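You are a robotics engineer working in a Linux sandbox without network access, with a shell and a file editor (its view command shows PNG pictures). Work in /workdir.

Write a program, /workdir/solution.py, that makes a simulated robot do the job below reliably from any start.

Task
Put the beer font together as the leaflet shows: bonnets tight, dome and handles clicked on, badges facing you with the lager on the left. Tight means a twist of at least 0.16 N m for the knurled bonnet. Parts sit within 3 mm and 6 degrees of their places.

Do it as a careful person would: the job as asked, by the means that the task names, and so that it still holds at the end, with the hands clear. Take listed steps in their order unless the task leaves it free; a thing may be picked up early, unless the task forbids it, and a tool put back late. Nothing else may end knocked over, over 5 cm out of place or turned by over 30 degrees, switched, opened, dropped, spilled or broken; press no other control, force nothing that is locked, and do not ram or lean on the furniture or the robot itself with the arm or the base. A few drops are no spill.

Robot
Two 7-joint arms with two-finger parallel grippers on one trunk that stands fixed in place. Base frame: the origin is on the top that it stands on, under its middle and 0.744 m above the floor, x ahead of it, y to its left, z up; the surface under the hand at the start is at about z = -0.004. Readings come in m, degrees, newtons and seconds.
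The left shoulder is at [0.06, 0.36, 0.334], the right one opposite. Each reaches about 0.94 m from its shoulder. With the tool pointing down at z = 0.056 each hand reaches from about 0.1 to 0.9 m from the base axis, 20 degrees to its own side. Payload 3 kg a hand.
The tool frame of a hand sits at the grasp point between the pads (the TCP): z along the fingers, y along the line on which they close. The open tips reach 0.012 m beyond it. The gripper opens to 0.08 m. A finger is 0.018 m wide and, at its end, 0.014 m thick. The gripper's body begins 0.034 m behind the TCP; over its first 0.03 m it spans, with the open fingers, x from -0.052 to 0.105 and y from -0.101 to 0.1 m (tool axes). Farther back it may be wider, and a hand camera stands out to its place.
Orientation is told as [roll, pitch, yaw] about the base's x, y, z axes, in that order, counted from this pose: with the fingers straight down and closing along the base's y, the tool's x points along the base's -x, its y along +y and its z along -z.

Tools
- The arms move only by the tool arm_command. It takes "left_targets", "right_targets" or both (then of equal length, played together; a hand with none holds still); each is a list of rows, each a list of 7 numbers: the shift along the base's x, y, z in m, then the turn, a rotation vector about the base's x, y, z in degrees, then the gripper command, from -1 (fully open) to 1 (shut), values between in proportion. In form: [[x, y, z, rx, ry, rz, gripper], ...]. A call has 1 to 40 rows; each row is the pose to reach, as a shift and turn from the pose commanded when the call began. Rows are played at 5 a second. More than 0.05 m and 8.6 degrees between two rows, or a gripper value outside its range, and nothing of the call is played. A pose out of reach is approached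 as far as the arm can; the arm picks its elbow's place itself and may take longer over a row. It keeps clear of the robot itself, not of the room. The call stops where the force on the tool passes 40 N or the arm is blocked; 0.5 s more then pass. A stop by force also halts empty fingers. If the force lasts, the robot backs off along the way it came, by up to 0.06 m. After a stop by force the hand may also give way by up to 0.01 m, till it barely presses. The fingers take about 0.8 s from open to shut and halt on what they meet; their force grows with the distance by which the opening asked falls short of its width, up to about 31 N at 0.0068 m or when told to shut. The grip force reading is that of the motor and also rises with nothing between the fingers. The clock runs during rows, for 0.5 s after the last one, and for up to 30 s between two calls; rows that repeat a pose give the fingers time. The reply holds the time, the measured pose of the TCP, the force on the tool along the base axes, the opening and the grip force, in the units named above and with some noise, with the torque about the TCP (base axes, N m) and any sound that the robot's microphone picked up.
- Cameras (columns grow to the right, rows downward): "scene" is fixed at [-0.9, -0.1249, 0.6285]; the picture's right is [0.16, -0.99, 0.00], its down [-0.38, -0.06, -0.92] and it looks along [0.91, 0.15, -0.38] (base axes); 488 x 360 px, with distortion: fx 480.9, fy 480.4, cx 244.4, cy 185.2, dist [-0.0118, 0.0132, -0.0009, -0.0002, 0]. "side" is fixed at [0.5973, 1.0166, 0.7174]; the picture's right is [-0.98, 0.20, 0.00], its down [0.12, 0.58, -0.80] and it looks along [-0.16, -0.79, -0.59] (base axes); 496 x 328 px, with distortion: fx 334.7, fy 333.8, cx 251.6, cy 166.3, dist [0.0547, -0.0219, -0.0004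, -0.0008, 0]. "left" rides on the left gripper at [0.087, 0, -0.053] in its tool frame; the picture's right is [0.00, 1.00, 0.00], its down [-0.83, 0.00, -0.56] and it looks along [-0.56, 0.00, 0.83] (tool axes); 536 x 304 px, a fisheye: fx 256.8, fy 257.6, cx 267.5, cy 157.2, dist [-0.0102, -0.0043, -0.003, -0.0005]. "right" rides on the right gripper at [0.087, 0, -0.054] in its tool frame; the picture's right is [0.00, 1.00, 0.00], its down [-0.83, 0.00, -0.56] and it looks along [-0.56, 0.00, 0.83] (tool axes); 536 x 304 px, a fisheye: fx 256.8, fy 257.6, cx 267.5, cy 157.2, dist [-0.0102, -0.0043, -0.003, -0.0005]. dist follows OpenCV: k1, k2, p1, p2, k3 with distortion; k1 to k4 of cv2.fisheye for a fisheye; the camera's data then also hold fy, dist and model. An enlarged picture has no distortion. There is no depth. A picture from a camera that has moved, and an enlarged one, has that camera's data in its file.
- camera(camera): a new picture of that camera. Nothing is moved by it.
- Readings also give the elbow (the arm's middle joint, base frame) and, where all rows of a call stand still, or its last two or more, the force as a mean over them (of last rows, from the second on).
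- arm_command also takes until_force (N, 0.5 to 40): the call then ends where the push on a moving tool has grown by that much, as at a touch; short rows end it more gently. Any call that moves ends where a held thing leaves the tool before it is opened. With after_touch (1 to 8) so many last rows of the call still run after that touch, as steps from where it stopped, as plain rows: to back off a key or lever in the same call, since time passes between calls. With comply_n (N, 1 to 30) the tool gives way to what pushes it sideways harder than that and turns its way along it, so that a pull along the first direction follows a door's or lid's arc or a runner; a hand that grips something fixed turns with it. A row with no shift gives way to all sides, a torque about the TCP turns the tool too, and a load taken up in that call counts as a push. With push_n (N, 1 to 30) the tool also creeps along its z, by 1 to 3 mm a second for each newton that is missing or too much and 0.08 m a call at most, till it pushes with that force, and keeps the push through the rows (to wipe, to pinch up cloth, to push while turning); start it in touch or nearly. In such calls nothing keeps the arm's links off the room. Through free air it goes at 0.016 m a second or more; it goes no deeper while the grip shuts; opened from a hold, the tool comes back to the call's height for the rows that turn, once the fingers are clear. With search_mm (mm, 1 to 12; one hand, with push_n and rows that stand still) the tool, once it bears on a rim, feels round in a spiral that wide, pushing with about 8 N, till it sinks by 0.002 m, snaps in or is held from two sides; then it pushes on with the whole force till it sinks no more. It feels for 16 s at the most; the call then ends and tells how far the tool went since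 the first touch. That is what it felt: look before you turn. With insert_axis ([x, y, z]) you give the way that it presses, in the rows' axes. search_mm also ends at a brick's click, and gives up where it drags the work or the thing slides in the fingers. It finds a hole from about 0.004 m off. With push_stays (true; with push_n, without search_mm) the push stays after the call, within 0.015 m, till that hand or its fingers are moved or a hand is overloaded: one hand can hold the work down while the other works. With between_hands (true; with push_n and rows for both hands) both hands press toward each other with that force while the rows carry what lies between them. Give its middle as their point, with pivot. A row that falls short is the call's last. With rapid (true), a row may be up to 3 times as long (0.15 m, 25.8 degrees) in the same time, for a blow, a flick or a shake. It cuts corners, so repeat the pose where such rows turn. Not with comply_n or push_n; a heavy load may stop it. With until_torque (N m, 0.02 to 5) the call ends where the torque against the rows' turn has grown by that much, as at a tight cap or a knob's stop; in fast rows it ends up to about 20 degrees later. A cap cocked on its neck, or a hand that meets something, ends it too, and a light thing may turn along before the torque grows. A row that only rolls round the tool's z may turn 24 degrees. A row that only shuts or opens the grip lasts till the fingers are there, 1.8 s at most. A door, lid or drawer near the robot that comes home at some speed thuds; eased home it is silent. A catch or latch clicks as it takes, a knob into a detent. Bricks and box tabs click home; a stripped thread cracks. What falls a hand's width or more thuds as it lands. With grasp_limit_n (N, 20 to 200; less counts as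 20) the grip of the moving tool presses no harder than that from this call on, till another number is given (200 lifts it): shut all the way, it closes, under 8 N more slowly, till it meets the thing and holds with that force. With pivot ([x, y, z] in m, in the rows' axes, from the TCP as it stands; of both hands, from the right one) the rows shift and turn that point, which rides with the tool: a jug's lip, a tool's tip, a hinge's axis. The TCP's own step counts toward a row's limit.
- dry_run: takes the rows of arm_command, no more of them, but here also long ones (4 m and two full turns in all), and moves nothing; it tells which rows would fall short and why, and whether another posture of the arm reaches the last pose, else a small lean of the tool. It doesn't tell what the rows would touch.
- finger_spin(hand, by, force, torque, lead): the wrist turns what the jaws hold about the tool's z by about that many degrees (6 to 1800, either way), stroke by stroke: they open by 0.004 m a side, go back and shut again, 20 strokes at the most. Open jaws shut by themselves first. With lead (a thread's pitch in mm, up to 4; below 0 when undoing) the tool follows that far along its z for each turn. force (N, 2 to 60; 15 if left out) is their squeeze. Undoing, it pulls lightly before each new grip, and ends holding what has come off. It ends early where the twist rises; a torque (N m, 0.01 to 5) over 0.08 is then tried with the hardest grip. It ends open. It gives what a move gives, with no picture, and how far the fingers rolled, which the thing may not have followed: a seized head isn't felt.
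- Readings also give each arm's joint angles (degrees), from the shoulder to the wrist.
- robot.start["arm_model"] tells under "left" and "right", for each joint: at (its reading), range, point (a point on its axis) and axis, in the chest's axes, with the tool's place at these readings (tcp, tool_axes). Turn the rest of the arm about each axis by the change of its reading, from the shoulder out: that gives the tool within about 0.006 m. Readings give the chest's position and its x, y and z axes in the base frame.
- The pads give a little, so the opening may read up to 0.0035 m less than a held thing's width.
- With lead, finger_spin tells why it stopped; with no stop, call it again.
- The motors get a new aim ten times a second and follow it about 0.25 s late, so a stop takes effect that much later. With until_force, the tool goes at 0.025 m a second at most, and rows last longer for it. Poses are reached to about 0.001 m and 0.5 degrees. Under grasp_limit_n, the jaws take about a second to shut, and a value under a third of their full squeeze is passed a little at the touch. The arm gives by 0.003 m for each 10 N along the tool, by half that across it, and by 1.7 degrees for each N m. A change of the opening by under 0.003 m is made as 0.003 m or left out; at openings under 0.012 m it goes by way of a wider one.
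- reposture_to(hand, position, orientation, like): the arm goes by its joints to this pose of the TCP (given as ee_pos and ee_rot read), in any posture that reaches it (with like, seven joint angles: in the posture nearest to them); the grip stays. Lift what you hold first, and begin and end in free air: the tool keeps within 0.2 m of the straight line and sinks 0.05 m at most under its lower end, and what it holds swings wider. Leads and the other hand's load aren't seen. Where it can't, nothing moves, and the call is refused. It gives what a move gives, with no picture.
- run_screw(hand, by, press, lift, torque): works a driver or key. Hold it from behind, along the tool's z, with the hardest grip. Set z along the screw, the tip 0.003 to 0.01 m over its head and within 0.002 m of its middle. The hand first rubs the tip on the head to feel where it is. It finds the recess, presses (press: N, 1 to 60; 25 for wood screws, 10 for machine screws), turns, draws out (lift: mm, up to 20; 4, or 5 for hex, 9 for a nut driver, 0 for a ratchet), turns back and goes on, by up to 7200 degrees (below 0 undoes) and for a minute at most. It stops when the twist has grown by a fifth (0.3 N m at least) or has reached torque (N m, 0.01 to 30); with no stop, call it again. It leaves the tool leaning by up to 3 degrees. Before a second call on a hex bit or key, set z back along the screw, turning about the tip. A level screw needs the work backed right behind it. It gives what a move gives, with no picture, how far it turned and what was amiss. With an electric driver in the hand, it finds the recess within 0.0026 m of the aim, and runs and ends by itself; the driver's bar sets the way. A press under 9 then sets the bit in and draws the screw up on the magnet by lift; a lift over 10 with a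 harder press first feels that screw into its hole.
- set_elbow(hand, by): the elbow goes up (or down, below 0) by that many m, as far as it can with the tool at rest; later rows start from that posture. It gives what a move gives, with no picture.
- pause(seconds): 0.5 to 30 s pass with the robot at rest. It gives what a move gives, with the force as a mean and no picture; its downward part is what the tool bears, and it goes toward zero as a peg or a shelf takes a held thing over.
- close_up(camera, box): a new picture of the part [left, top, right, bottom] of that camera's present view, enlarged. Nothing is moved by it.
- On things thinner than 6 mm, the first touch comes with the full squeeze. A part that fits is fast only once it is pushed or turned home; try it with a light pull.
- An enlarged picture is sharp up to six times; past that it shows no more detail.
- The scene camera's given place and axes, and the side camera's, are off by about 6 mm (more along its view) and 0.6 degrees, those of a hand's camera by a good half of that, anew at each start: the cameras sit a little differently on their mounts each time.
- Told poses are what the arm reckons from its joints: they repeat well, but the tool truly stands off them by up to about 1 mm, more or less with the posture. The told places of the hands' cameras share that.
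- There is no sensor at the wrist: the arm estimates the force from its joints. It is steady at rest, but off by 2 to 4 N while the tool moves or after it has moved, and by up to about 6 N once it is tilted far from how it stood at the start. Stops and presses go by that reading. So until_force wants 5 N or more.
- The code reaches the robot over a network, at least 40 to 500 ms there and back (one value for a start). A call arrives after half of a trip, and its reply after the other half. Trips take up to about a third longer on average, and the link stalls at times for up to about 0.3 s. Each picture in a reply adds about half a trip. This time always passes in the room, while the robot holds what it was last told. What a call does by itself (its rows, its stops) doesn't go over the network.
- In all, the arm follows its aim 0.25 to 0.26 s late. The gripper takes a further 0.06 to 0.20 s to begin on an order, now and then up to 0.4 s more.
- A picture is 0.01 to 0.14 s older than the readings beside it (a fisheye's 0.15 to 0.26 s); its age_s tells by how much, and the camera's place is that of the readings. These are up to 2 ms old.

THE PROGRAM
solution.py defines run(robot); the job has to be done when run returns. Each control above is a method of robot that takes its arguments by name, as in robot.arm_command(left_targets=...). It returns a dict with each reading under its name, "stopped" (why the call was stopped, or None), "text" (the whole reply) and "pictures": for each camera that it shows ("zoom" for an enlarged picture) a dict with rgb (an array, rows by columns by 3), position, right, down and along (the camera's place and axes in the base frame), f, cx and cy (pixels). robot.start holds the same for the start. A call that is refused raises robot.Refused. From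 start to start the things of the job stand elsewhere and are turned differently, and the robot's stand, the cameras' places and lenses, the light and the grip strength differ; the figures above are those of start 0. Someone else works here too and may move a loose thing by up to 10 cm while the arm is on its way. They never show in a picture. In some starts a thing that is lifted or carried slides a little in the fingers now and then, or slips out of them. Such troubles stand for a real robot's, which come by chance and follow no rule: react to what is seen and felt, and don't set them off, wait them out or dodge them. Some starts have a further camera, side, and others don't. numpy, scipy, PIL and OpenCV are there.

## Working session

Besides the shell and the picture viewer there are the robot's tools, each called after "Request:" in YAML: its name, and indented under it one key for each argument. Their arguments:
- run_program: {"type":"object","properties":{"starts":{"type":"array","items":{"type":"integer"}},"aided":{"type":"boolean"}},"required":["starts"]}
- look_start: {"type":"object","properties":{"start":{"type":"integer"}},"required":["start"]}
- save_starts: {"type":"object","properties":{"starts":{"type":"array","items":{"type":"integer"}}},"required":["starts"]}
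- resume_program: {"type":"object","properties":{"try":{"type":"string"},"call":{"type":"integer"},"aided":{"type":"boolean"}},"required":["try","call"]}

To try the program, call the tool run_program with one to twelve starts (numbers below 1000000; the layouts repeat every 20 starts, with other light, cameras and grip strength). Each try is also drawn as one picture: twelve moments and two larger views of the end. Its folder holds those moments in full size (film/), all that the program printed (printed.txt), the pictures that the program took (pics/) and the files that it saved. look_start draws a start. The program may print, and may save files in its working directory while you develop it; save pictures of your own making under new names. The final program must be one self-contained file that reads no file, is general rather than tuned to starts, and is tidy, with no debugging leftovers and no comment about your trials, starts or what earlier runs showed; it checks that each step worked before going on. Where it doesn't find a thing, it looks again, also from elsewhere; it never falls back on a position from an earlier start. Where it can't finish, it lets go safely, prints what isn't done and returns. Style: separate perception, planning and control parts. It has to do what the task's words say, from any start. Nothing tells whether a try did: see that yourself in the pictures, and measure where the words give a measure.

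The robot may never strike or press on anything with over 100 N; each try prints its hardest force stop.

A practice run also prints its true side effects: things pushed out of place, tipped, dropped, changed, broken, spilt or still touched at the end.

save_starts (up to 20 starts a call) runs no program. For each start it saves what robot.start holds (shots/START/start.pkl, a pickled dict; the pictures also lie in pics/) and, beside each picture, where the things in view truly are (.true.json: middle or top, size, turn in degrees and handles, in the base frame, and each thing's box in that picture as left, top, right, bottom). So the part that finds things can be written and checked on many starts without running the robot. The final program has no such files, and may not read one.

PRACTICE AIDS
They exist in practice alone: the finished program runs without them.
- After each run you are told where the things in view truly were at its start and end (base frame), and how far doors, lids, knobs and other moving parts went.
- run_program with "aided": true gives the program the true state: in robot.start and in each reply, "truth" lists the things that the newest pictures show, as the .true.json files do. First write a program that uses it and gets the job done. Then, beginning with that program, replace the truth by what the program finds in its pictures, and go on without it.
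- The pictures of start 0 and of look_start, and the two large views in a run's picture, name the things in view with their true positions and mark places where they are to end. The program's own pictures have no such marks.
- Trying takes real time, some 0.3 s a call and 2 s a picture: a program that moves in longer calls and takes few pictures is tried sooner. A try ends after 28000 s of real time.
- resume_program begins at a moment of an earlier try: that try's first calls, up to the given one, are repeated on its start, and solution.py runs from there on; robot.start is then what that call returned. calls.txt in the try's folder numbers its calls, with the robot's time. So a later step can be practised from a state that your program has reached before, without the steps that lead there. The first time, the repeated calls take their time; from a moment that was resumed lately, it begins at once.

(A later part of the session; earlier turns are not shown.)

```bash
cd /workdir && cat src/m_control.py src/n_scout.py src/p_job.py
```

```text
# ======================================================================================
# Control
# ======================================================================================

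class Setback(Exception):
    """Something did not work; the step may be tried again."""


class Obstruction(Setback):
    """An arm did not get where it was to go; it had better try another way."""


class Refusal(Obstruction):
    """The robot has turned a call down, and nothing has moved."""


class Impasse(Exception):
    """The job cannot go on."""


def trouble(stopped):
    """What it means that a move through free air was stopped for this reason."""
    return (Setback if "left the tool" in stopped else Obstruction)(stopped)


class Arm:
    """Moves one arm and its fingers. Both arms share the newest readings.

    Aim and opening are what it was last told. The pose of its load is kept in the tool frame.
    """

    def __init__(self, robot, side, readings):
        self.robot, self.side, self.readings = robot, side, readings
        self.kinematics = Kinematics(side, robot.start)
        self.aim, self.opening = self.pose, WIDEST
        self.load, self.source, self.heard = None, None, ""
        self.resting, self.parked = True, False
        self.camera = Camera(self, robot.start["pictures"][side])

    def reading(self, name):
        return np.array(self.readings[f"{self.side}_{name}"], float)

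    @property
    def pose(self):
        pose = shift(self.reading("ee_pos"))
        pose[:3, :3] = Rotation.from_euler("xyz", self.reading("ee_rot"), degrees=True).as_matrix()
        return pose @ DOWNWARD

    @property
    def posture(self):
        return self.reading("joint angles")

    @property
    def width(self):
        return float(self.reading("width"))

    @property
    def held(self):
        """The load, where it is in the room."""
        return self.load.at(self.pose @ self.load.pose)

    def obstacle(self, posture=PARKED):
        """This arm, in a posture, as the other one has to see it."""
        kinematics = self.kinematics
        frames = kinematics.frames(posture)
        hand = apply(frames[0, -1],
                     np.array([(0, 0, -20), (0, 65, -75), (0, -65, -75), (70, 0, -75)]) * MM)
        return Balls(np.vstack([kinematics.balls(frames)[0], hand]),
                     np.concatenate([kinematics.radii, [0.06] * len(hand)]) + 0.024)

    def call(self, name, **arguments):
        try:
            reply = getattr(self.robot, name)(**arguments)
        except self.robot.Refused as refusal:
            raise Refusal(refusal) from refusal
        self.readings.update(reply)
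        self.resting = name == "pause"
        self.heard += str(reply.get("heard", ""))
        if reply["stopped"] or "hand" in arguments or "push_n" in arguments:
            self.aim = self.pose
        return reply["stopped"]

    def rest(self, seconds=0.5):
        self.call("pause", seconds=seconds)

    def play(self, steps, **options):
        """Plays steps from the aim as rows. Returns why that was stopped, or None."""
        grip = np.clip(1 - 2 * self.opening / WIDEST, -1, 1)
        rows = [[*step[:3], *np.degrees(step[3:]), grip] for step in steps]
        self.aim = nudged(self.aim, steps[-1])
        return self.call("arm_command", **{f"{self.side}_targets": np.array(rows).tolist()},
                         **options)

    def push(self, goal, speed, force=None):
        """Moves the tool straight toward a pose, until it is there or meets that force."""
        step = difference(self.aim, goal)
        count = min(math.ceil(max(length(step[:3]) / (speed * 0.2), length(step[3:]) / 0.1, 1)), 40)
        return self.play([step * (k + 1) / count for k in range(count)],
                         **({"until_force": force} if force else {}))

    def lower(self, distance, speed, force=None):
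        return self.push(shift(-distance * UP) @ self.aim, speed, force)

    def miss(self, goal):
        return length(difference(self.pose, goal) * np.repeat([1, 0.05], 3))

    def move(self, goal, speed=0.06, force=None, within=0.002):
        """Moves the tool straight to a pose, through what should be free air."""
        for again in (False, True):
            if self.miss(goal) < (0.002 if again else within):
                return
            if again:
                self.aim = self.pose
            stopped = self.push(goal, speed, force)
            if stopped:
                raise trouble(stopped)
        if self.miss(goal) > 0.004:
            raise Obstruction(f"the {self.side} arm falls short")

    def set_opening(self, opening, **options):
        self.opening = opening
        if self.play(np.zeros((3, 6)), **options):
            self.play(np.zeros((3, 6)))

    def travel(self, space, goal):
        """Goes round the obstacles to a posture.

        A move that the robot turns down is tried in stages, by other routes, then as plain rows.
        """
        failed = []
        for _ in range(10):
            other = 0 < len(failed) < 4 and space.route(self.posture, goal, failed)
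            route = other or space.route(self.posture, goal) or space.detour(self.posture, goal)
            if not route:
                break
            for posture in route:
                made = (self.reposture(posture)
                        or all(map(self.reposture, np.linspace(self.posture, posture, 5)[1:]))
                        or (failed and not other and self.glide(space, posture)))
                astray = self.kinematics.apart(self.posture, posture) > 0.03
                if not made or (astray and posture is not route[-1]):
                    failed.append(np.concatenate([self.posture, posture]))
                    break
            else:
                return
        raise Obstruction(f"the {self.side} arm finds no way")

    def glide(self, space, posture):
        """Takes the tool by rows along the way that it would go by the joints."""
        count = int(np.abs(posture - self.posture).sum() / 3.5) + 2
        poses = self.kinematics.tool(np.linspace(self.posture, posture, count)[1:])
        for stretch in np.array_split(poses, count // 16 + 1):
            if space.follow(stretch[None], self.posture[None])[1][0] == math.inf:
                return False
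            stopped = self.play([difference(self.aim, pose) for pose in stretch])
            if stopped:
                raise trouble(stopped)
            if self.miss(stretch[-1]) > 0.006:
                self.push(self.pose, 0.1)
                return False
        return True

    def reposture(self, posture):
        pose = self.kinematics.tool(posture)[0] @ DOWNWARD
        angles = Rotation.from_matrix(pose[:3, :3]).as_euler("xyz", degrees=True)
        try:
            stopped = self.call("reposture_to", hand=self.side, position=pose[:3, 3].tolist(),
                                orientation=angles.tolist(), like=posture.tolist())
        except Refusal:
            return False
        if stopped:
            raise trouble(stopped)
        return True


class Camera:
    """The camera on a hand.

    Its correction says how it truly sits on its mount, and its cast how it shows white.
    """

    def __init__(self, arm, picture):
        self.arm = arm
        self.correction, self.cast = np.eye(4), np.array([1, 0.9, 0.8])
        self.focal = np.array([picture["f"], picture["fy"]])
        self.centre = np.array([picture["cx"], picture["cy"]])
        self.size = np.array(picture["rgb"].shape[1::-1])
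        self.mount = inverse(arm.pose) @ View(picture, self, arm.pose, arm.width).told

    def enlarge(self, box):
        arm = self.arm
        if not arm.resting:
            arm.rest()
        reply = arm.robot.close_up(camera=arm.side, box=[float(value) for value in box])
        return View(reply["pictures"]["zoom"], self, arm.pose, arm.width)

    def view_of(self, middle, radius):
        """An enlarged picture of a ball in the room."""
        local = apply(inverse(self.arm.pose @ self.mount @ self.correction), middle)
        aside = math.atan2(length(local[:2]), local[2])
        pixel = np.clip(self.centre + self.focal * aside * unit(local[:2]), 0, self.size)
        half = np.clip(self.focal[0] * math.atan(radius / length(local)), 25, 150)
        return self.enlarge([*np.maximum(pixel - half, 0), *np.minimum(pixel + half, self.size)])

    def views_of(self, balls):
        return [self.view_of(middle, radius) for middle, radius in balls]

    def overview(self):
        """Most of what the camera sees, in three enlarged pictures."""
        return [self.enlarge(np.reshape(box * self.size, -1)) for box in
                np.array([[(0.3, 0), (0.7, 0.74)], [(0.11, 0.07), (0.37, 0.74)],
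                          [(0.63, 0.07), (0.89, 0.74)]])]

    def views_of_pads(self):
        arm = self.arm
        views = [self.view_of(apply(arm.pose, (0.006, side * (arm.width / 2 + 0.006), 0.003)), 0.02)
                 for side in (1, -1)]
        for view in views:
            view.hand = []
        return views


class Rig:
    """Both arms. One works at a time, while the other is parked."""

    def __init__(self, robot):
        readings = dict(robot.start)
        self.arms = [Arm(robot, side, readings) for side in SIDES]
        self.planner = Planner(UnknownScene(), self.arms)

    @property
    def scene(self):
        return self.planner.scene

    def nearest_first(self):
        return sorted(self.arms, key=lambda arm: arm.parked)

    def go(self, arm, posture):
        for other in self.arms:
            if other is not arm:
                self.park(other)
        arm.parked = False
        arm.travel(self.planner.space(arm, load=arm.load), posture)

    def park(self, arm):
        if not arm.parked:
            others = [other.obstacle(other.posture) for other in self.arms if other is not arm]
            arm.travel(Space(arm.kinematics, self.planner.obstacles() + others, self.scene.table,
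                             arm.width, arm.load), PARKED)
            arm.parked = True


# ======================================================================================
# The job
# ======================================================================================

class Scout:
    """Takes the cameras round to find out where things are."""

    LIKELY, POSSIBLE = 0.32, 0.2

    def __init__(self, rig):
        self.rig, self.planner = rig, rig.planner

    def survey(self):
        views = []
        for arm in self.rig.nearest_first():
            for posture in self.planner.to_survey(arm):
                with contextlib.suppress(Setback):
                    self.rig.go(arm, posture)
                    views += arm.camera.overview()
        return views

    def look_at(self, arm, middles, radius, direction):
        """Views of balls in the room, from about that direction; none if the arm can't."""
        posture = self.planner.to_view(arm, np.mean(middles, 0), 0.34, direction)
        with contextlib.suppress(Setback):
            if posture is not None:
                self.rig.go(arm, posture)
                return [arm.camera.view_of(middle, radius) for middle in middles]
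        return []

    def get_bearings(self):
        """Finds the font and what stands around it, and calibrates the cameras on the way."""
        rig, pad_views = self.rig, []
        for arm in sorted(rig.arms, key=lambda arm: -arm.pose[1, 3] * SIDES[arm.side]):
            rig.park(arm)
            views = arm.camera.views_of_pads()
            centre_camera(arm.camera, views)
            pad_views += views
        views = self.survey()
        for view in views:
            view.cover(rig.scene.things())
        font = find_font(views)
        font = calibrate(font, [view for view in views if view.shows(*font.ball())], pad_views,
                         (10, 8, 6, 4, 2.5, 1.5, 1.5))
        self.planner.scene = Scene(font, views)
        for arm in rig.nearest_first():
            balance(arm.camera, views, rig.scene.greys())
            views += self.look_at(arm, font.point(lattice((-115, -5), (-55, 55), [0])), 0.085,
                                  font.pose[:3, :3] @ (-0.35, 0.6 * SIDES[arm.side], 1))
        rig.scene.mask(views)
        return views

    def take_stock(self, names):
        """Gets its bearings and finds the named parts, from afar or else from near."""
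        views = self.get_bearings()
        scene = self.rig.scene
        for name in sorted(set(names), key=list(KINDS).index):
            found = scene.seek(name, views, names.count(name), scene.spots(KINDS[name].grain))
            scene.loose += [thing for score, thing in found if score > self.POSSIBLE]
        scene.ground += [thing.origin for thing in scene.loose]
        for name in names:
            if sum(part.kind == name for part in scene.loose) < names.count(name):
                self.find(name)

    def read(self, badge):
        """A standing badge, turned as its print is seen to be from the side that it should face."""
        middle, radius = badge.ball()
        for arm in self.rig.nearest_first():
            views = self.look_at(arm, [middle], radius, UP - badge.pose[:3, 0])
            if views and unit(middle - views[0].eye) @ badge.pose[:3, 0] > 0.4:
                return as_printed(badge, views)
        return badge

    def seek_around(self, name, place, radius=0.14):
        """Looks closely at the table around a place, from two sides."""
        scene, views = self.rig.scene, []
        place = np.array([*place[:2], scene.table])
        middles = place + lattice((-0.5, 0.5), (-0.5, 0.5), [0]) * radius
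        outward = unit((place - scene.font.origin) * [1, 1, 0])
        for lean in (-0.35, 0.35):
            direction = UP + 0.2 * outward + lean * np.cross(UP, outward)
            arms = sorted(self.rig.arms, key=lambda arm: 0.3 * arm.parked - place[1] * SIDES[arm.side])
            views += (self.look_at(arms[0], middles, 0.7 * radius, direction)
                      or self.look_at(arms[1], middles, 0.7 * radius, direction))
        scene.mask(views)
        return scene.seek(name, views, 1, scene.spots(KINDS[name].grain, place, radius), True)

    def seek_all_over(self, name):
        scene, views = self.rig.scene, self.survey()
        scene.mask(views)
        return scene.seek(name, views, 1, scene.spots(KINDS[name].grain), True)

    def find(self, name, last_place=None):
        """Looks for a part: where it last was, then all over from afar, then closely."""
        scene, found = self.rig.scene, []
        centre = scene.font.origin if last_place is None else last_place
        places = sorted(lattice((0.07, 0.3, 0.53), span(0.46, 0.23), [0]),
                        key=lambda place: length(place - centre))
        searches = [functools.partial(self.seek_around, name, place) for place in [centre, *places]]
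        searches.insert(1, functools.partial(self.seek_all_over, name))
        for index, search in enumerate(searches):
            found = sorted(found + search(), key=lambda pair: -pair[0])
            if found and found[0][0] > max(self.LIKELY - 0.04 * index, self.POSSIBLE):
                break
        scene.loose += [thing for score, thing in found[:1] if score > self.POSSIBLE]



def leaflet_steps():
    steps = [Step("drip tray", "tray", (TRAY_X, 0, 6.4), 11, 8.4),
             Step("drip grid", "grid", (TRAY_X, 0, 23), 31, 24.3)]
    for side, sign in SIDES.items():
        steps += [Step(f"{side} {kind}", kind, (TAP_X, sign * TAP_Y, height), mouth, snag)
                  for kind, height, mouth, snag in (("seal", TAP_TOP - 3, TAP_TOP, TAP_TOP),
                                                    ("piston", 195, 219, 204),
                                                    ("bonnet", 202.8, 245, 216))]
    steps.append(Step("dome", "dome", (0, 0, 227.3), COLUMN_TOP, 231.8))
    steps += [Step(kind, kind, (0, SIDES[side] * TAP_Y, 211), SLOT_TOP, 215)
              for kind, side in (("lager badge", "left"), ("cider badge", "right"))]
    steps += [Step(f"{side} handle", "handle", (TAP_X, sign * TAP_Y, 228), 245, 238)
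              for side, sign in SIDES.items()]
    return steps


class Job:
    """Works through the leaflet."""

    ATTEMPTS, DOUBTS = 14, 4

    def __init__(self, robot):
        self.rig = Rig(robot)
        self.scout = Scout(self.rig)
        self.steps, self.done = leaflet_steps(), []
        self.fitter = None

    def prepare(self):
        self.scout.take_stock([step.kind for step in self.steps])
        self.fitter = Fitter(self.rig)

    def seat_of(self, part):
        scene = self.rig.scene
        steps = [step for step in self.steps if step.kind == part.kind]
        return min(steps, key=lambda step: step in scene.fitted).place(scene.font)

    def parts_for(self, step):
        """The loose parts that would do for a step. Whatever is missing is looked for first."""
        scene = self.rig.scene
        while scene.mislaid:
            part = scene.mislaid.pop()
            self.scout.find(part.kind, part.ball()[0])
        if all(part.kind != step.kind for part in scene.loose):
            self.scout.find(step.kind)
        parts = [part for part in scene.loose if part.kind == step.kind]
        if not parts:
            raise Impasse(f"no {step.kind} is to be found")
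        return parts

    def plans_for(self, step, parts):
        """Plans to clear the seat, to move the step's part, and to make room around that part."""
        scene, planner = self.rig.scene, self.rig.planner
        for other in scene.beside(parts[0].at(step.place(scene.font).pose), 0.006):
            yield planner.to_shift(other, self.seat_of(other))[1]
        yield planner.choose(parts, step)
        for other in scene.beside(parts[0], 0.06):
            yield planner.to_shift(other, self.seat_of(other))[1]

    def attempt(self, step):
        """Moves one part, or mends the step's own. Says whether the step is done by that."""
        scene, fitter = self.rig.scene, self.fitter
        if step in scene.fitted:
            return fitter.mend(step)
        parts = self.parts_for(step)
        plan = next(filter(None, self.plans_for(step, parts)), None)
        if plan is None:
            scene.loose.remove(parts[0])
            scene.disprove(parts[0])
            raise Setback(f"the {step.kind} is out of reach where it seems to be")
        seat = self.seat_of(plan.part)
        try:
            fitter.take(plan)
            if plan.stopover is None:
                return fitter.install(plan.arm, step)
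            fitter.set_down(plan.arm, plan.stopover, seat)
            return False
        finally:
            fitter.put_back(plan.arm, seat)

    def check_print(self, step):
        """Takes a badge that does not read right from the front for loose again."""
        scene = self.rig.scene
        seen = self.scout.read(scene.fitted[step])
        if seen is not scene.fitted[step]:
            del scene.fitted[step]
            scene.loose.append(seen)
            raise Setback(f"the {step.title} is the wrong way round")

    def do(self, step):
        """Works at a step. Says whether it is done; if not, its part is at least on the seat."""
        doubts = 0
        for _ in range(self.ATTEMPTS):
            try:
                if self.attempt(step):
                    if is_badge(step):
                        self.check_print(step)
                    return True
            except Setback as setback:
                print(f"{step.title}: {setback}")
            doubts = doubts + 1 if step in self.rig.scene.fitted else 0
            if doubts == self.DOUBTS:
                return False
        raise Impasse(f"the {step.title} has failed too often")

    def run(self):
        try:
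            self.prepare()
            for step in self.steps:
                if self.do(step):
                    self.done.append(step)
                    print(f"{step.title}: done")
        except (Impasse, Setback) as reason:
            print(f"Stopped: {reason}.")
        for arm in self.rig.arms:
            with contextlib.suppress(Setback):
                self.rig.park(arm)
        undone = [step.title for step in self.steps if step not in self.done]
        print("Not done: " + ", ".join(undone) if undone else "The font is put together.")


def run(robot):
    Job(robot).run()
```

```bash
cd /workdir && cat src/o_fitter.py src/c_parts.py
```

```text
class Handler:
    """Takes parts up and sets them down. Its forces are in newtons."""

    TOUCH, BUMP = 7, 12
    GENTLE, UNLIMITED = 20, 200
    DOUBTFUL, CERTAIN = 0.22, 0.32

    def __init__(self, rig):
        self.rig, self.planner, self.scene = rig, rig.planner, rig.scene
        self.haven = None

    @contextlib.contextmanager
    def visit(self, arm, approach):
        """Brings an arm to the start of an approach, and back out if something there goes wrong."""
        if approach.cost == math.inf:
            raise Setback(f"the {arm.side} arm has no room")
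        if not arm.load and arm.opening != approach.opening:
            arm.set_opening(approach.opening)
        self.haven = None
        try:
            self.rig.go(arm, approach.posture)
            yield
        except Setback as setback:
            if isinstance(setback, Obstruction):
                self.planner.shun(arm, approach)
            if self.haven is not None and arm.miss(self.haven) > 0.003:
                arm.push(self.haven, 0.05)
            raise

    def advance(self, arm, pose):
        """Moves on to a pose that should be in free air, and then is the one to fall back on."""
        arm.move(pose, 0.05, self.BUMP)
        self.haven = pose

    def withdraw(self, arm, pose):
        self.haven = pose
        arm.move(pose, 0.05)

    def look_in(self, arm, approach, balls):
        """Views of balls in the room, taken from two places on the way in."""
        views = []
        for pose in approach.poses[:2]:
            self.advance(arm, pose)
            for view in arm.camera.views_of(balls):
                view.hand += [arm.held] if arm.load else []
                views.append(view)
        return views

    def inspect(self, plan):
        """Looks closely at a plan's part. Returns how well it is seen, and the part as it is seen."""
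        scene, part = self.scene, plan.part
        views = self.look_in(plan.arm, plan.approach, framing(part, 0.01))
        score, seen = find_from_near(part, views, scene.near(part, views))
        scene.loose.remove(part)
        if score < self.DOUBTFUL:
            scene.disprove(part)
            raise Setback(f"the {part.kind} is not where it was")
        scene.loose.append(seen)
        return score, seen

    def take(self, plan):
        arm = plan.arm
        with self.visit(arm, plan.approach):
            score, seen = self.inspect(plan)
            try:
                approach = self.grasp(plan, seen)
            except Obstruction:
                self.planner.failed_holds.append((seen.kind, plan.hold))
                if score < self.CERTAIN:
                    self.scene.loose.remove(seen)
                    self.scene.mislaid.append(seen)
                raise
            self.scene.loose.remove(seen)
            for pose in approach.poses[3:]:
                self.withdraw(arm, pose)
        self.check_load(arm)

    def grasp(self, plan, part):
        """Closes the fingers on a part as it was just seen. Returns the approach that it took."""
        arm, hold, approach = plan.arm, plan.hold, self.planner.adjusted(plan, part)
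        if approach is None:
            raise Setback(f"the {part.kind} lies otherwise than it seemed")
        near, grasp = approach.poses[1:3]
        if approach.opening != arm.opening:
            arm.set_opening(approach.opening)
        arm.move(near, within=0.001)
        if arm.push(grasp, 0.025, self.TOUCH):
            arm.lower(-0.001, 0.025)
        if arm.miss(grasp) > (0.007 if is_large(part) else 0.003):
            raise Obstruction("the fingers meet something")
        slack = apply(inverse(arm.pose), grasp[:3, 3]) * [1, 0, 1] * (not is_large(part))
        arm.set_opening(0.0, grasp_limit_n=self.GENTLE if part.kind == "seal" else self.UNLIMITED)
        least = 0.3 if hold.cost >= MAKESHIFT or part.kind == "seal" else 0.85
        if not max(least * hold.width - 0.0015, 0.001) < arm.width < 1.1 * hold.width + 0.0015:
            arm.set_opening(approach.opening)
            raise Obstruction(f"the fingers did not close on the {part.kind}")
        arm.load = part.at(shift(slack) @ inverse(hold.grip))
        arm.source = Place(shift(off_the_feet(part)) @ part.pose)
        return approach

    def check_load(self, arm):
        """Looks at how the load sits in the fingers, and notes where it was lost if it is gone."""
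        views = arm.camera.views_of(framing(arm.held, 0.008))
        if arm.width < 0.001:
            self.scene.mislaid.append(arm.held)
            arm.load = None
            raise Setback(f"the {self.scene.mislaid[-1].kind} has slipped out of the fingers")
        score, seen = find_in_hand(arm.held, views)
        if score > 0.2:
            arm.load = arm.load.at(inverse(views[0].tool) @ seen.pose)

    def let_go(self, arm, approach):
        """Opens the fingers, and returns the two poses that lead out."""
        arm.load = None
        arm.set_opening(approach.opening)
        return shift(arm.pose[:3, 3] - approach.poses[2, :3, 3]) @ approach.poses[3:]

    def set_down(self, arm, wanted, seat):
        """Sets the load down at the wanted place, or else where there is room."""
        place, approach = self.planner.to_set_down(arm, wanted, seat)
        with self.visit(arm, approach):
            self.advance(arm, approach.poses[1])
            self.check_load(arm)
            part = arm.load.at(place.pose)
            lowest, floor = (thing.surface(0.01)[:, 2].min() for thing in (arm.held, part))
            arm.lower(lowest - floor + (0.0005 if part.kind == "seal" else 0.006), 0.01, self.TOUCH)
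            rolls = is_round(part) and is_awry(part)
            (self.scene.mislaid if rolls else self.scene.loose).append(part)
            for pose in self.let_go(arm, approach):
                self.withdraw(arm, pose)

    def put_back(self, arm, seat):
        """Empties a hand: where its load came from, else where there is room, else right below."""
        for _ in range(3):
            with contextlib.suppress(Setback):
                if arm.load:
                    self.check_load(arm)
                    self.set_down(arm, arm.source, seat)
        if arm.load:
            above = arm.aim
            arm.lower(above[2, 3] - self.scene.table, 0.025, self.TOUCH)
            self.scene.mislaid.append(arm.held)
            arm.load = None
            arm.set_opening(arm.width + 0.012)
            arm.push(above, 0.05)


class Fitter(Handler):
    """Puts parts on their seats and makes them fast."""

    STRONG, FIRM = 20, 29
    TIGHT = 0.3  # N m; the leaflet's 0.16 with a margin for the error of the reading
    FASTENED = ("piston", "bonnet", "dome", "handle")

    def install(self, arm, step):
        """Puts the load on its seat. Says whether it is then felt and seen to be home."""
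        approach = self.planner.to_release(arm, step.place(self.scene.font))
        with self.visit(arm, approach):
            font = self.sight_seat(arm, step, approach)
            seat = approach.poses[2] @ arm.load.pose
            seat[:3, 3] = font.point(step.seat)
            arm.heard = ""
            if not any(self.enter(arm, step, font, seat) for _ in range(2)):
                raise Obstruction(f"the {step.title} does not go in")
            self.scene.fitted[step] = arm.load.at(seat)
            return self.secure(arm, step, font, approach)

    def mend(self, step):
        """Looks again at a part that may not be home, and fastens it anew if it is in its seat."""
        scene, part = self.scene, self.scene.fitted[step]
        plan = self.planner.to_regrasp(part)
        with self.visit(plan.arm, plan.approach):
            views = self.look_in(plan.arm, plan.approach, framing(part, 0.025))
            font = scene.font_near(step.seat, views)
            seen = self.seen_on_seat(step, font, views)
            if seen and step.is_home(font, seen) and step.kind != "bonnet":
                return True
            if seen and step.has_entered(font, seen) and step.kind in self.FASTENED:
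                scene.fitted[step] = part.at(shift(seen.ball()[0] - part.ball()[0]) @ part.pose)
                return self.secure(plan.arm, step, font, self.grasp(plan, scene.fitted[step]))
        del scene.fitted[step]
        (scene.loose if seen else scene.mislaid).append(seen or part)
        raise Setback(f"the {step.title} is not in its place")

    def sight_seat(self, arm, step, approach):
        seated = arm.load.at(self.scene.font.frame(*step.seat))
        height = self.scene.font.point(0, 0, (step.mouth + step.snag) / 2)[2]
        balls = [((*middle[:2], height), radius) for middle, radius in framing(seated, 0.015)]
        return self.scene.font_near(step.seat, self.look_in(arm, approach, balls))

    def seen_on_seat(self, step, font, views):
        """The step's part as the views show it at its seat, or None."""
        part = self.scene.fitted[step].at(font.frame(*step.seat))
        others = [font, *(thing for other, thing in self.scene.fitted.items() if other != step)]
        score, seen = find_seated(part, views, others)
        if score > (0.35 if step.kind == "seal" else 0.18):
            return seen
        return part if step.kind == "seal" and shows_seal(views, font, step.seat) else None

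    def enter(self, arm, step, font, seat):
        """Lowers the load into its seat, feeling for the way if need be. Says if it went in."""
        self.check_load(arm)
        seated = seat @ inverse(arm.load.pose)
        hover = shift(((step.mouth - step.seat[2]) * font.scale + 4) * MM * UP) @ seated
        if not self.planner.allows(arm, [hover, shift(0.002 * UP) @ seated]):
            raise Setback(f"the {step.kind} has shifted too far in the fingers")
        arm.move(hover, force=self.BUMP)
        if step.kind == "seal":
            arm.push(seated, 0.01, self.TOUCH)
            return True
        forces = (self.BUMP, self.BUMP, self.STRONG) if step.kind == "piston" else (self.TOUCH,) * 2
        for index, force in enumerate(forces):
            if index == 1:
                arm.play(np.zeros((3, 6)), push_n=8 if is_large(arm.load) else 10, search_mm=4,
                         insert_axis=[0, 0, -1])
            arm.lower(arm.aim[2, 3] - seated[2, 3] + 0.012, 0.011, force)
            if font.drawn(arm.held.origin)[2] < step.snag + min(index, 1):
                return True
        arm.move(shift(0.02 * UP) @ hover, 0.03)
        return False

    def secure(self, arm, step, font, approach):
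        """Fastens a seated load and withdraws. Says whether it is felt and seen to be home."""
        try:
            fast = self.fasten(arm, step, font)
        finally:
            way_out = self.let_go(arm, approach)
        views = []
        for pose in way_out:
            self.withdraw(arm, pose)
            views += arm.camera.views_of(framing(self.scene.fitted[step], 0.012))
        seen = self.seen_on_seat(step, font, views)
        return fast and seen is not None and step.is_home(font, seen)

    def fasten(self, arm, step, font):
        """Screws, presses or clicks the load home. Says if it was felt or heard to get there."""
        if step.kind == "bonnet":
            aside = length((arm.pose[:3, 3] - font.point(step.seat))[:2])
            return aside < 0.002 and angle_between(arm.pose[:3, 2], -UP) < 2.5 and self.screw(arm)
        if step.kind in self.FASTENED:
            arm.lower(arm.aim[2, 3] - arm.pose[2, 3], 0.02)
            if step.kind != "piston":
                arm.lower(0.028, 0.008, self.FIRM)
            elif font.drawn(arm.held.origin)[2] > step.seat[2]:
                arm.lower(0.02, 0.005, self.STRONG)
        elif step.kind != "seal":
            play = (font.point(step.seat) - arm.held.origin) * [1, 1, 0]
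            arm.push(shift(0.6 * play + 0.001 * UP) @ arm.aim, 0.005)
        return step.kind not in ("dome", "handle") or "snap" in arm.heard

    def screw(self, arm):
        """Runs the bonnet down, then twists it once more to measure that it is tight."""
        start, posture = arm.pose, arm.posture
        for _ in range(3):
            if arm.call("finger_spin", hand=arm.side, by=1800, force=15, torque=self.TIGHT,
                        lead=1.5):
                break
        arm.opening = arm.width
        grasp = shift((arm.pose[2, 3] - start[2, 3]) * UP) @ start
        halfway = arm.kinematics.tool((posture + arm.posture) / 2)[0]
        for degrees in (-math.degrees(difference(start, halfway)[5]), -20, -10):
            arm.move(grasp @ turn("z", degrees))
        arm.set_opening(0.0)
        twist = np.radians(np.outer(np.arange(1, 31), [0, 0, 0, 0, 0, -0.7]))
        return "torque" in (arm.play(twist, until_torque=self.TIGHT) or "")



# The font stands on the origin of its drawing. Its taps point along -x, and +y is on the left.
SIDES = {"left": 1, "right": -1}
PLATE_TOP, RACK_TOP, COLUMN_TOP, SLOT_TOP, TAP_TOP = 6.2, 9.5, 234.0, 222.0, 211.7
TRAY_X, TAP_X, TAP_Y = -105.0, -75.0, 62.0
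LEAFLET_LEAN = 30


def walls(x, y, thickness, height, pose=None, outlined=False):
    """Four walls whose outer faces lie so far from their middle."""
    return [Block(xs, ys, (1, height), pose=pose, outlined=outlined) for side in (1, -1)
            for xs, ys in (((side * (x - thickness), side * x), (-y, y)),
                           ((-x, x), (side * (y - thickness), side * y)))]


def frame_shape(outlined):
    """The low frame on the font's plate in which the tray sits."""
    return walls(49, 94, 3, 11, shift(TRAY_X, 0, 0), outlined)


def tap_shape(pose=None):
    return Lathe([(5.5, 138), (8.4, 180), (14, 180), (14, 201.4), (12, 201.4), (12, TAP_TOP)],
                 [(12, TAP_TOP), (9.9, TAP_TOP), (14, 201.4)], pose)


def font_shape():
    solids = [Block((-165, 45), (-110, 110), (0.3, 4.5)),
              Block((-162, 42), (-107, 107), (4.5, PLATE_TOP), outlined=False),
              *frame_shape(False),
              Lathe([(36, 5), (36, 10), (25, 18), (25, COLUMN_TOP)],
                    [(25, COLUMN_TOP), (21.9, COLUMN_TOP)]),
              Lathe([(17, -100), (19, -98), (19, 98), (17, 100)],
                    pose=shift(0, 0, 190) @ turn("x", 90))]
    for side in SIDES.values():
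        solids += [Block((-7.6, 7.6), (side * 32.4, side * 91.6), (205, SLOT_TOP)),
                   tap_shape(shift(TAP_X, side * TAP_Y, 0)),
                   Lathe([(8, TAP_X), (8, 0)], pose=shift(0, side * TAP_Y, 190) @ turn("y", 90))]
        solids += [Lathe([(3.5, 5), (3.5, 6.4)], [(3.5, 6.4)], shift(x, side * 95, 0), False)
                   for x in (-35, 30)]
    return solids


def rack_shape():
    solids = [Block((-60, 60), (-115, 115), (0, RACK_TOP), rim=True)]
    solids += [Block((-42, -28), (y - 29, y + 29), (RACK_TOP, 22), outlined=False)
               for y in (-50, 50)]
    solids += [Lathe([(r, RACK_TOP), (r, 17)], [(r, 17), (r - 3.7, 17)], shift(35, y, 0))
               for r, y in ((15.8, 85), (15.8, 30), (13.2, -30), (13.2, -85))]
    return solids


def on_leaflet(ys, zs):
    """Points of the leaflet's leaning face, given from the middle of the dark plan on it."""
    return apply(turn("y", LEAFLET_LEAN) @ shift(-0.3, -135, 45), lattice([0], ys, zs))


def leaflet_shape():
    plan = on_leaflet((-34.5, 34.5), (-34, 34))
    return [Block((0, 185), (-202, 202), (0, 1)),
            Block((0, 2), (-202, 202), (0, 293), pose=turn("y", LEAFLET_LEAN)),
            Block((148, 185), (-190, 190), (1, 248), outlined=False),
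            Lines(plan[[(0, 1), (1, 3), (3, 2), (2, 0)], :])]


def tray_shape():
    corners = np.array([(45.3, 90.5), (-45.3, 90.5), (-45.3, -90.5), (45.3, -90.5)])
    rims = [[(*a, z), (*b, z)] for a, b in zip(corners, np.roll(corners, 1, 0)) for z in (0, 22.7)]
    ledges = [[(-42, y, 16), (42, y, 16)] for y in (-81.1, 81.1)]
    return [Block((-45, 45), (-90, 90), (0, 2), outlined=False), *walls(45, 90, 2.7, 22.5),
            Lines(rims + ledges)]


def grid_shape():
    slots = [[(-32, y, 3.5), (32, y, 3.5)] for y in np.outer((1, -1), 16.1 + 9.53 * np.arange(7)).flat]
    return [Block((-41, 41), (-86, 86), (0, 3.5)), Lathe([(8, 3.5), (8, 19.6)], [(8, 19.6)]),
            Lines(slots)]


def seal_shape(width=15.4):
    """A seal, which fingers can squeeze to a smaller width along y."""
    return [Lathe([(7.7, 0), (7.7, 9)], [(7.7, 9), (3.8, 9)], np.diag([1, width / 15.4, 1, 1]))]


class Kind:
    """What is known of a kind of thing.

    Its colour is a range each of redness, yellowness and brightness, and shows at the probes.
    It is sought in steps of grain. Each rest is a way to lie on a level top, with the turn about
    the vertical after which it looks the same; the usual rests come first. With hollow, the middle
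    of its top shows dark.
    """

    def __init__(self, solids, colour, probes, grain, rests, usual=1, hollow=False):
        self.solids, self.colour, self.probes = solids, colour, np.array(probes, float)
        self.grain, self.rests, self.usual, self.hollow = grain * MM, rests, usual, hollow


def upright(period=0):
    return np.eye(4), period


def lying(radius, middle, tilt=90):
    return shift(0, 0, radius) @ turn("y", tilt) @ shift(0, 0, -middle), 180


def upturned(height, period=0):
    return shift(0, 0, height) @ turn("y", 180), period


BLACK = ((-0.2, 0.2), (-0.25, 0.25), (0, 0.62))
DARK = ((-0.5, 1.0), (-0.5, 1.0), (0, 0.42))
WHITE = ((-0.15, 0.11), (-0.14, 0.19), (0.68, 9))
STEEL = ((-0.2, 0.15), (-0.2, 0.29), (0.38, 9))
RED = ((0.55, 9), (-0.7, 9), (0.3, 9))
COPPER = ((0.28, 1.1), (-0.05, 9), (0.4, 9))
YELLOW = ((0, 0.75), (0.5, 9), (0.65, 9))
GREEN = ((-9, -0.1), (0.04, 9), (0.25, 9))
HOLE, BORE = 6.7, 12.4
BADGE = [Block((-4, 4), (-25.9, 25.9), (0, 57.8), rim=True)]

# Things are sought in this order, so that the plainer ones keep their places from the others.
KINDS = {
    "plate": Kind([Block((-105, 105), (-110, 110), (0.3, 4.5))], BLACK,
                  lattice((0, -80, 80), (0, -80, 80), [5]), 8, [upright(90)]),
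    "grid": Kind(grid_shape(), BLACK, lattice((0, -36, 36), (0, -80, 80), [3]), 6, [upright(180)]),
    "tray": Kind(tray_shape(), STEEL, lattice((0, -25, 25), (0, -65, 65), [8]), 6, [upright(180)]),
    "dome": Kind([Lathe([(20.5, 0), (20.5, 8.3), (26, 8.3), (26, 19.2), (20, 23), (11, 26.5),
                         (0, 28)], [(26, 19.2)])], COPPER,
                 lattice((0, -12, 12), (0, -12, 12), [20]), 3, [upright(), lying(26, 14), upturned(28)]),
    "lager badge": Kind(BADGE, YELLOW, lattice([0], (0, -20, 20), (32, 50)), 3,
                        [upright(180), lying(4, 29)]),
    "cider badge": Kind(BADGE, GREEN, lattice([0], (0, -20, 20), (32, 50)), 3,
                        [upright(180), lying(4, 29)]),
    "seal": Kind(seal_shape(), RED, lattice((4, -4), (4, -4), [9]), 1.6,
                 [upright(), lying(7.7, 4.5)]),
    "bonnet": Kind([Lathe([(17, 0), (17, 14.7)], [(17, 14.7), (HOLE, 14.7), (BORE, 0)])], STEEL,
                   lattice((-8.5, 8.5), (-8.5, 8.5), [13]), 2.2,
                   [upright(), lying(17, 7.4), upturned(14.7)], hollow=True),
    "piston": Kind([Lathe([(8, 0), (8, 15), (6, 15), (6, 48), (5.3, 50)], [(5.3, 50), (8, 15)])],
                   WHITE, lattice([0], [0], (25, 5, 14, 36, 46)), 2.6,
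                   [upright(), lying(7.4, 25, 93.5), upturned(50)], 2),
    "handle": Kind([Lathe([(10.45, 0), (10.45, 18), (12.7, 65.4), (7.8, 71.8)], [(7.8, 71.8)])],
                   BLACK, lattice([0], [0], (36, 6, 20, 52, 65)), 2.8,
                   [upright(), lying(12.4, 36, 87), upturned(72)], 2),
}

# The hand is drawn in the tool frame.
HAND_BODY = [Block((-23, 23), (-101, 101), (-65, -34)), Block((-32, 32), (-101, 101), (-105, -65)),
             Block((-24, 24), (-90, 90), (-145, -105)), Block((-54, -23), (-18, 18), (-92, -50)),
             Block((32, 72), (-8, 8), (-112, -75)), Block((72, 112), (-16, 16), (-98, -64)),
             Block((72, 105), (-16, 16), (-64, -48))]
PAD_MIDDLE, PAD_HALF, PAD_GIVE = 3.2, 8.8, 2.4


def finger_shape(opening):
    half = opening / MM / 2
    return [Block((-x, x), (side * (half + inner), side * (half + outer)), zs)
            for side in (1, -1)
            for x, inner, outer, zs in ((PAD_HALF, 0, 14, (-5.6, 12)), (10, 6, 20, (-16, -5.6)),
                                        (10.5, 11, 27, (-34, -16)))]


def pad_edges(opening, side):
    """The edges of a finger's pad that the hand's own camera sees."""
    ends = np.array([[(8.8, 9.1, -5), (8.8, 9.1, 8.5)], [(8.8, 0, -5.4), (8.8, 9, -5.4)],
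                     [(8.8, 0, 9.9), (8.8, 8, 9.9)], [(-8, 8.1, -5.4), (8, 8.1, -5.4)],
                     [(-8.8, 0, -5.4), (-8.8, 7, -5.4)]]) + [0, opening / MM / 2, 0]
    return Lines(ends * [1, side, 1])


FEET = np.array([(60, 360, 0), (60, -360, 0)])


def stand_shape():
    """The fixed parts of the robot, in the base frame: its mast and the feet of its arms."""
    solids = [Lathe([(58, -12), (58, 60), (45, 60), (45, 95)], pose=shift(-15, 0, 0)),
              Block((-140, 62), (-32, 32), (88, 120)),
              Lathe([(27, 0), (27, 900)], pose=shift(-24, 0, 100) @ turn("y", -11))]
    for foot in map(shift, FEET):
        solids += [Block((-150, 97), (-93, 93), (-12, 1), pose=foot),
                   Block((-155, -20), (-92, 92), (0, 75), pose=foot),
                   Lathe([(82, 0), (74, 50), (60, 140), (58, 215)], pose=foot)]
    return solids


def berth_shape():
    """The room around the feet of the arms that the robot keeps its hands out of."""
    return [Lathe([(70, 18), (90, 24), (101, 34), (101, 152), (80, 168), (80, 215)], pose=shift(foot))
            for foot in FEET]
```

Request:
run_program:
  starts: [67,76,77,81]
  aided: true

```text
start 67: the program ran to its end; ended at 1009 s after 476 calls; force stops 0; side effects: none; picture: runs/040_start67/film.png
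truly, at the start (base frame, m): steel drip tray middle [0.484, 0.402, 0.011], turned -180.0 degrees; black drip grid middle [-0.127, 0.113, 0.009], turned -157.0 degrees; red seat seal middle [0.145, 0.257, 0.003], turned -25.0 degrees; white piston middle [0.277, -0.212, 0.025], turned -170.0 degrees; yellow lager badge middle [0.08, -0.059, 0.04], turned -130.0 degrees; white piston middle [0.139, -0.215, 0.006], turned -127.0 degrees; green cider badge middle [0.013, -0.14, 0.04], turned -130.0 degrees; knurled bonnet middle [0.335, 0.312, 0.007], turned -75.0 degrees; black tap handle middle [0.262, -0.183, 0.011], turned -53.0 degrees; knurled bonnet middle [0.406, 0.188, 0.007], turned -84.0 degrees; black tap handle middle [0.162, -0.131, 0.019], turned -84.0 degrees; copper dome cap middle [0.279, 0.416, 0.013], turned -23.0 degrees; pillar candle middle [0.632, -0.331, 0.17], turned 50.0 degrees; pillar candle middle [0.548, -0.431, 0.162], turned 50.0 degrees; font leaflet middle [0.641, 0.178, 0.126], turned -130.0 degrees
truly, at the end (base frame, m): steel drip tray middle [0.182, 0.14, 0.018], turned -130.0 degrees; black drip grid middle [0.182, 0.14, 0.033], turned -130.0 degrees; red seat seal middle [0.145, 0.257, 0.003], turned -25.0 degrees; white piston middle [0.277, -0.212, 0.025], turned -170.0 degrees; yellow lager badge middle [0.08, -0.059, 0.04], turned -130.0 degrees; red seat seal middle [0.086, 0.24, 0.003], turned -125.0 degrees; white piston middle [0.139, -0.215, 0.006], turned -127.0 degrees; green cider badge middle [0.013, -0.14, 0.04], turned -130.0 degrees; knurled bonnet middle [0.335, 0.312, 0.007], turned -75.0 degrees; black tap handle middle [0.262, -0.183, 0.011], turned -53.0 degrees; knurled bonnet middle [0.406, 0.188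, 0.007], turned -84.0 degrees; black tap handle middle [0.162, -0.131, 0.019], turned -84.0 degrees; copper dome cap middle [0.279, 0.416, 0.013], turned -23.0 degrees; sausage middle [-0.007, -1.102, 0.135]; lighter button middle [0.361, -1.087, 0.154], slid to -0.0 (shut 0.0, open 0.003)
truly, parts that move: lighter button slides from 0 (shut) to 3 (open) mm: -0 at the start, -0 to -0 on the way, -0 at the end
drip tray: the right arm has no room
drip tray: stopped in row 4 (right hand): the held thing left the tool; the commanded pose is now the measured one
drip tray: the drip tray does not go in
drip tray: done
drip grid: the right arm finds no way
drip grid: done
left seal: the seal is out of reach where it seems to be
left seal: the seal is out of reach where it seems to be
left seal: the seal is out of reach where it seems to be
left seal: the seal is out of reach where it seems to be

start 76: the program ran to its end; ended at 1287 s after 717 calls; force stops 0; side effects: none; picture: runs/040_start76/film.png
truly, at the start (base frame, m): steel drip tray middle [0.119, 0.134, 0.01], turned 31.0 degrees; black drip grid middle [0.238, -0.21, 0.008], turned -58.0 degrees; red seat seal middle [0.364, 0.333, 0.003], turned 42.0 degrees; white piston middle [0.238, -0.045, 0.022], turned 48.0 degrees; yellow lager badge middle [0.352, -0.131, 0.035], turned -95.0 degrees; red seat seal middle [0.342, 0.382, 0.003], turned 92.0 degrees; white piston middle [0.471, -0.302, 0.022], turned -94.0 degrees; green cider badge middle [0.344, -0.225, 0.035], turned -95.0 degrees; knurled bonnet middle [0.47, 0.282, 0.006], turned -33.0 degrees; black tap handle middle [0.5, -0.061, 0.01], turned -76.0 degrees; knurled bonnet middle [0.499, 0.362, 0.006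], turned 82.0 degrees; black tap handle middle [0.495, -0.165, 0.01], turned 30.0 degrees; copper dome cap middle [0.33, 0.479, 0.012], turned -115.0 degrees; font leaflet middle [0.673, 0.416, 0.131], turned -95.0 degrees; pillar candle middle [0.933, -0.29, 0.155], turned 85.0 degrees; pillar candle middle [0.945, -0.161, 0.165], turned 85.0 degrees
truly, at the end (base frame, m): steel drip tray middle [0.324, 0.096, 0.016], turned -95.0 degrees; black drip grid middle [0.323, 0.096, 0.03], turned 85.0 degrees; red seat seal middle [0.356, 0.15, 0.178], turned -79.0 degrees; white piston middle [0.345, 0.034, 0.205], turned -17.0 degrees; yellow lager badge middle [0.426, 0.145, 0.224], turned -95.0 degrees; red seat seal middle [0.346, 0.035, 0.178], turned 37.0 degrees; white piston middle [0.355, 0.151, 0.205], turned -120.0 degrees; green cider badge middle [0.415, 0.029, 0.224], turned -95.0 degrees; knurled bonnet middle [0.346, 0.035, 0.196], turned -48.0 degrees; black tap handle middle [0.345, 0.034, 0.246], turned -119.0 degrees; knurled bonnet middle [0.356, 0.151, 0.196], turned -132.0 degrees; black tap handle middle [0.355, 0.151, 0.246], turned -171.0 degrees; copper dome cap middle [0.421, 0.087, 0.225], turned 178.0 degrees
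drip tray: done
drip grid: the drip grid is not in its place
drip grid: done
left seal: done
left piston: done
left bonnet: done
right seal: done
right piston: done
right bonnet: stopped (left hand): the held thing left the tool; the commanded pose is now the measured one
right bonnet: done
dome: done
lager badge: done
cider badge: stopped in row 4 (left hand): the held thing left the tool; the commanded pose is now the measured one
cider badge: done
left handle: done
right handle: done
The font is put together.

start 77: the program ran to its end; ended at 1367 s after 648 calls; force stops 0; side effects: none; picture: runs/040_start77/film.png
truly, at the start (base frame, m): steel drip tray middle [0.169, 0.171, 0.01], turned -55.0 degrees; black drip grid middle [0.221, -0.377, 0.008], turned -106.0 degrees; red seat seal middle [0.435, 0.118, 0.002], turned 134.0 degrees; white piston middle [0.462, -0.247, 0.024], turned -109.0 degrees; yellow lager badge middle [0.334, -0.332, 0.039], turned -86.0 degrees; red seat seal middle [0.113, -0.086, 0.002], turned -172.0 degrees; white piston middle [0.354, -0.527, 0.024], turned 153.0 degrees; green cider badge middle [0.341, -0.44, 0.039], turned -86.0 degrees; knurled bonnet middle [0.339, 0.052, 0.005], turned -98.0 degrees; black tap handle middle [0.367, -0.281, 0.02], turned -6.0 degrees; knurled bonnet middle [0.366, 0.137, 0.005], turned 10.0 degrees; black tap handle middle [0.462, -0.345, 0.015], turned 43.0 degrees; copper dome cap middle [0.331, 0.271, 0.012], turned -46.0 degrees; font leaflet middle [0.573, 0.25, 0.13], turned -86.0 degrees
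truly, at the end (base frame, m): steel drip tray middle [0.27, -0.121, 0.016], turned 94.0 degrees; black drip grid middle [0.27, -0.122, 0.032], turned 94.0 degrees; red seat seal middle [0.297, -0.05, 0.203], turned 96.0 degrees; white piston middle [0.305, -0.185, 0.235], turned -24.0 degrees; yellow lager badge middle [0.378, -0.047, 0.256], turned -86.0 degrees; red seat seal middle [0.305, -0.185, 0.203], turned -116.0 degrees; white piston middle [0.297, -0.051, 0.235], turned -96.0 degrees; green cider badge middle [0.386, -0.18, 0.256], turned -86.0 degrees; knurled bonnet middle [0.306, -0.185, 0.224], turned 173.0 degrees; black tap handle middle [0.305, -0.185, 0.281], turned -50.0 degrees; knurled bonnet middle [0.297, -0.051, 0.224], turned -142.0 degrees; black tap handle middle [0.297, -0.051, 0.281], turned 109.0 degrees; copper dome cap middle [0.382, -0.113, 0.257], turned 178.0 degrees
drip tray: done
drip grid: done
left seal: done
left piston: done
left bonnet: done
right seal: done
right piston: done
right bonnet: done
dome: done
lager badge: done
cider badge: done
left handle: done
right handle: done
The font is put together.

start 81: the program ran to its end; ended at 2051 s after 1060 calls; force stops 0; side effects: none; picture: runs/040_start81/film.png
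truly, at the start (base frame, m): steel drip tray middle [0.173, 0.13, 0.008], turned 39.0 degrees; black drip grid middle [0.141, -0.191, 0.006], turned -77.0 degrees; red seat seal middle [0.315, -0.163, 0.0], turned -138.0 degrees; white piston middle [0.244, -0.33, 0.021], turned -67.0 degrees; yellow lager badge middle [0.339, -0.252, 0.035], turned -89.0 degrees; red seat seal middle [0.35, 0.136, 0.0], turned 55.0 degrees; white piston middle [0.38, -0.288, 0.031], turned 22.0 degrees; green cider badge middle [0.341, -0.354, 0.035], turned -89.0 degrees; knurled bonnet middle [0.397, 0.141, 0.003], turned -150.0 degrees; black tap handle middle [0.444, -0.155, 0.008], turned 123.0 degrees; knurled bonnet middle [0.426, 0.213, 0.003], turned -95.0 degrees; black tap handle middle [0.496, -0.315, 0.008], turned -77.0 degrees; copper dome cap middle [0.246, 0.325, 0.01], turned -54.0 degrees; font leaflet middle [0.587, 0.245, 0.133], turned -94.0 degrees; pillar candle middle [0.933, -0.093, 0.169], turned 91.0 degrees
truly, at the end (base frame, m): steel drip tray middle [0.286, -0.033, 0.014], turned -89.0 degrees; black drip grid middle [0.285, -0.033, 0.029], turned 91.0 degrees; red seat seal middle [0.317, -0.096, 0.19], turned -42.0 degrees; white piston middle [0.317, -0.096, 0.22], turned 171.0 degrees; yellow lager badge middle [0.391, 0.03, 0.24], turned -89.0 degrees; red seat seal middle [0.315, 0.03, 0.19], turned 112.0 degrees; white piston middle [0.315, 0.029, 0.22], turned -14.0 degrees; green cider badge middle [0.393, -0.094, 0.24], turned -89.0 degrees; knurled bonnet middle [0.317, -0.096, 0.209], turned 37.0 degrees; black tap handle middle [0.717, -0.199, 0.008], turned 23.0 degrees; knurled bonnet middle [0.315, 0.03, 0.209], turned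 170.0 degrees; black tap handle middle [0.315, 0.029, 0.263], turned 102.0 degrees; copper dome cap middle [0.393, -0.032, 0.241], turned 7.0 degrees
drip tray: the tray is not where it was
drip tray: done
drip grid: done
left seal: done
left piston: done
left bonnet: done
right seal: done
right piston: done
right bonnet: done
dome: done
lager badge: done
cider badge: done
left handle: done
right handle: stopped in row 4 (right hand): the held thing left the tool; the commanded pose is now the measured one
right handle: the handle is out of reach where it seems to be
right handle: the handle is out of reach where it seems to be
right handle: the handle is out of reach where it seems to be
right handle: the handle is out of reach where it seems to be
right handle: the handle is not where it was
right handle: the handle is not where it was
```

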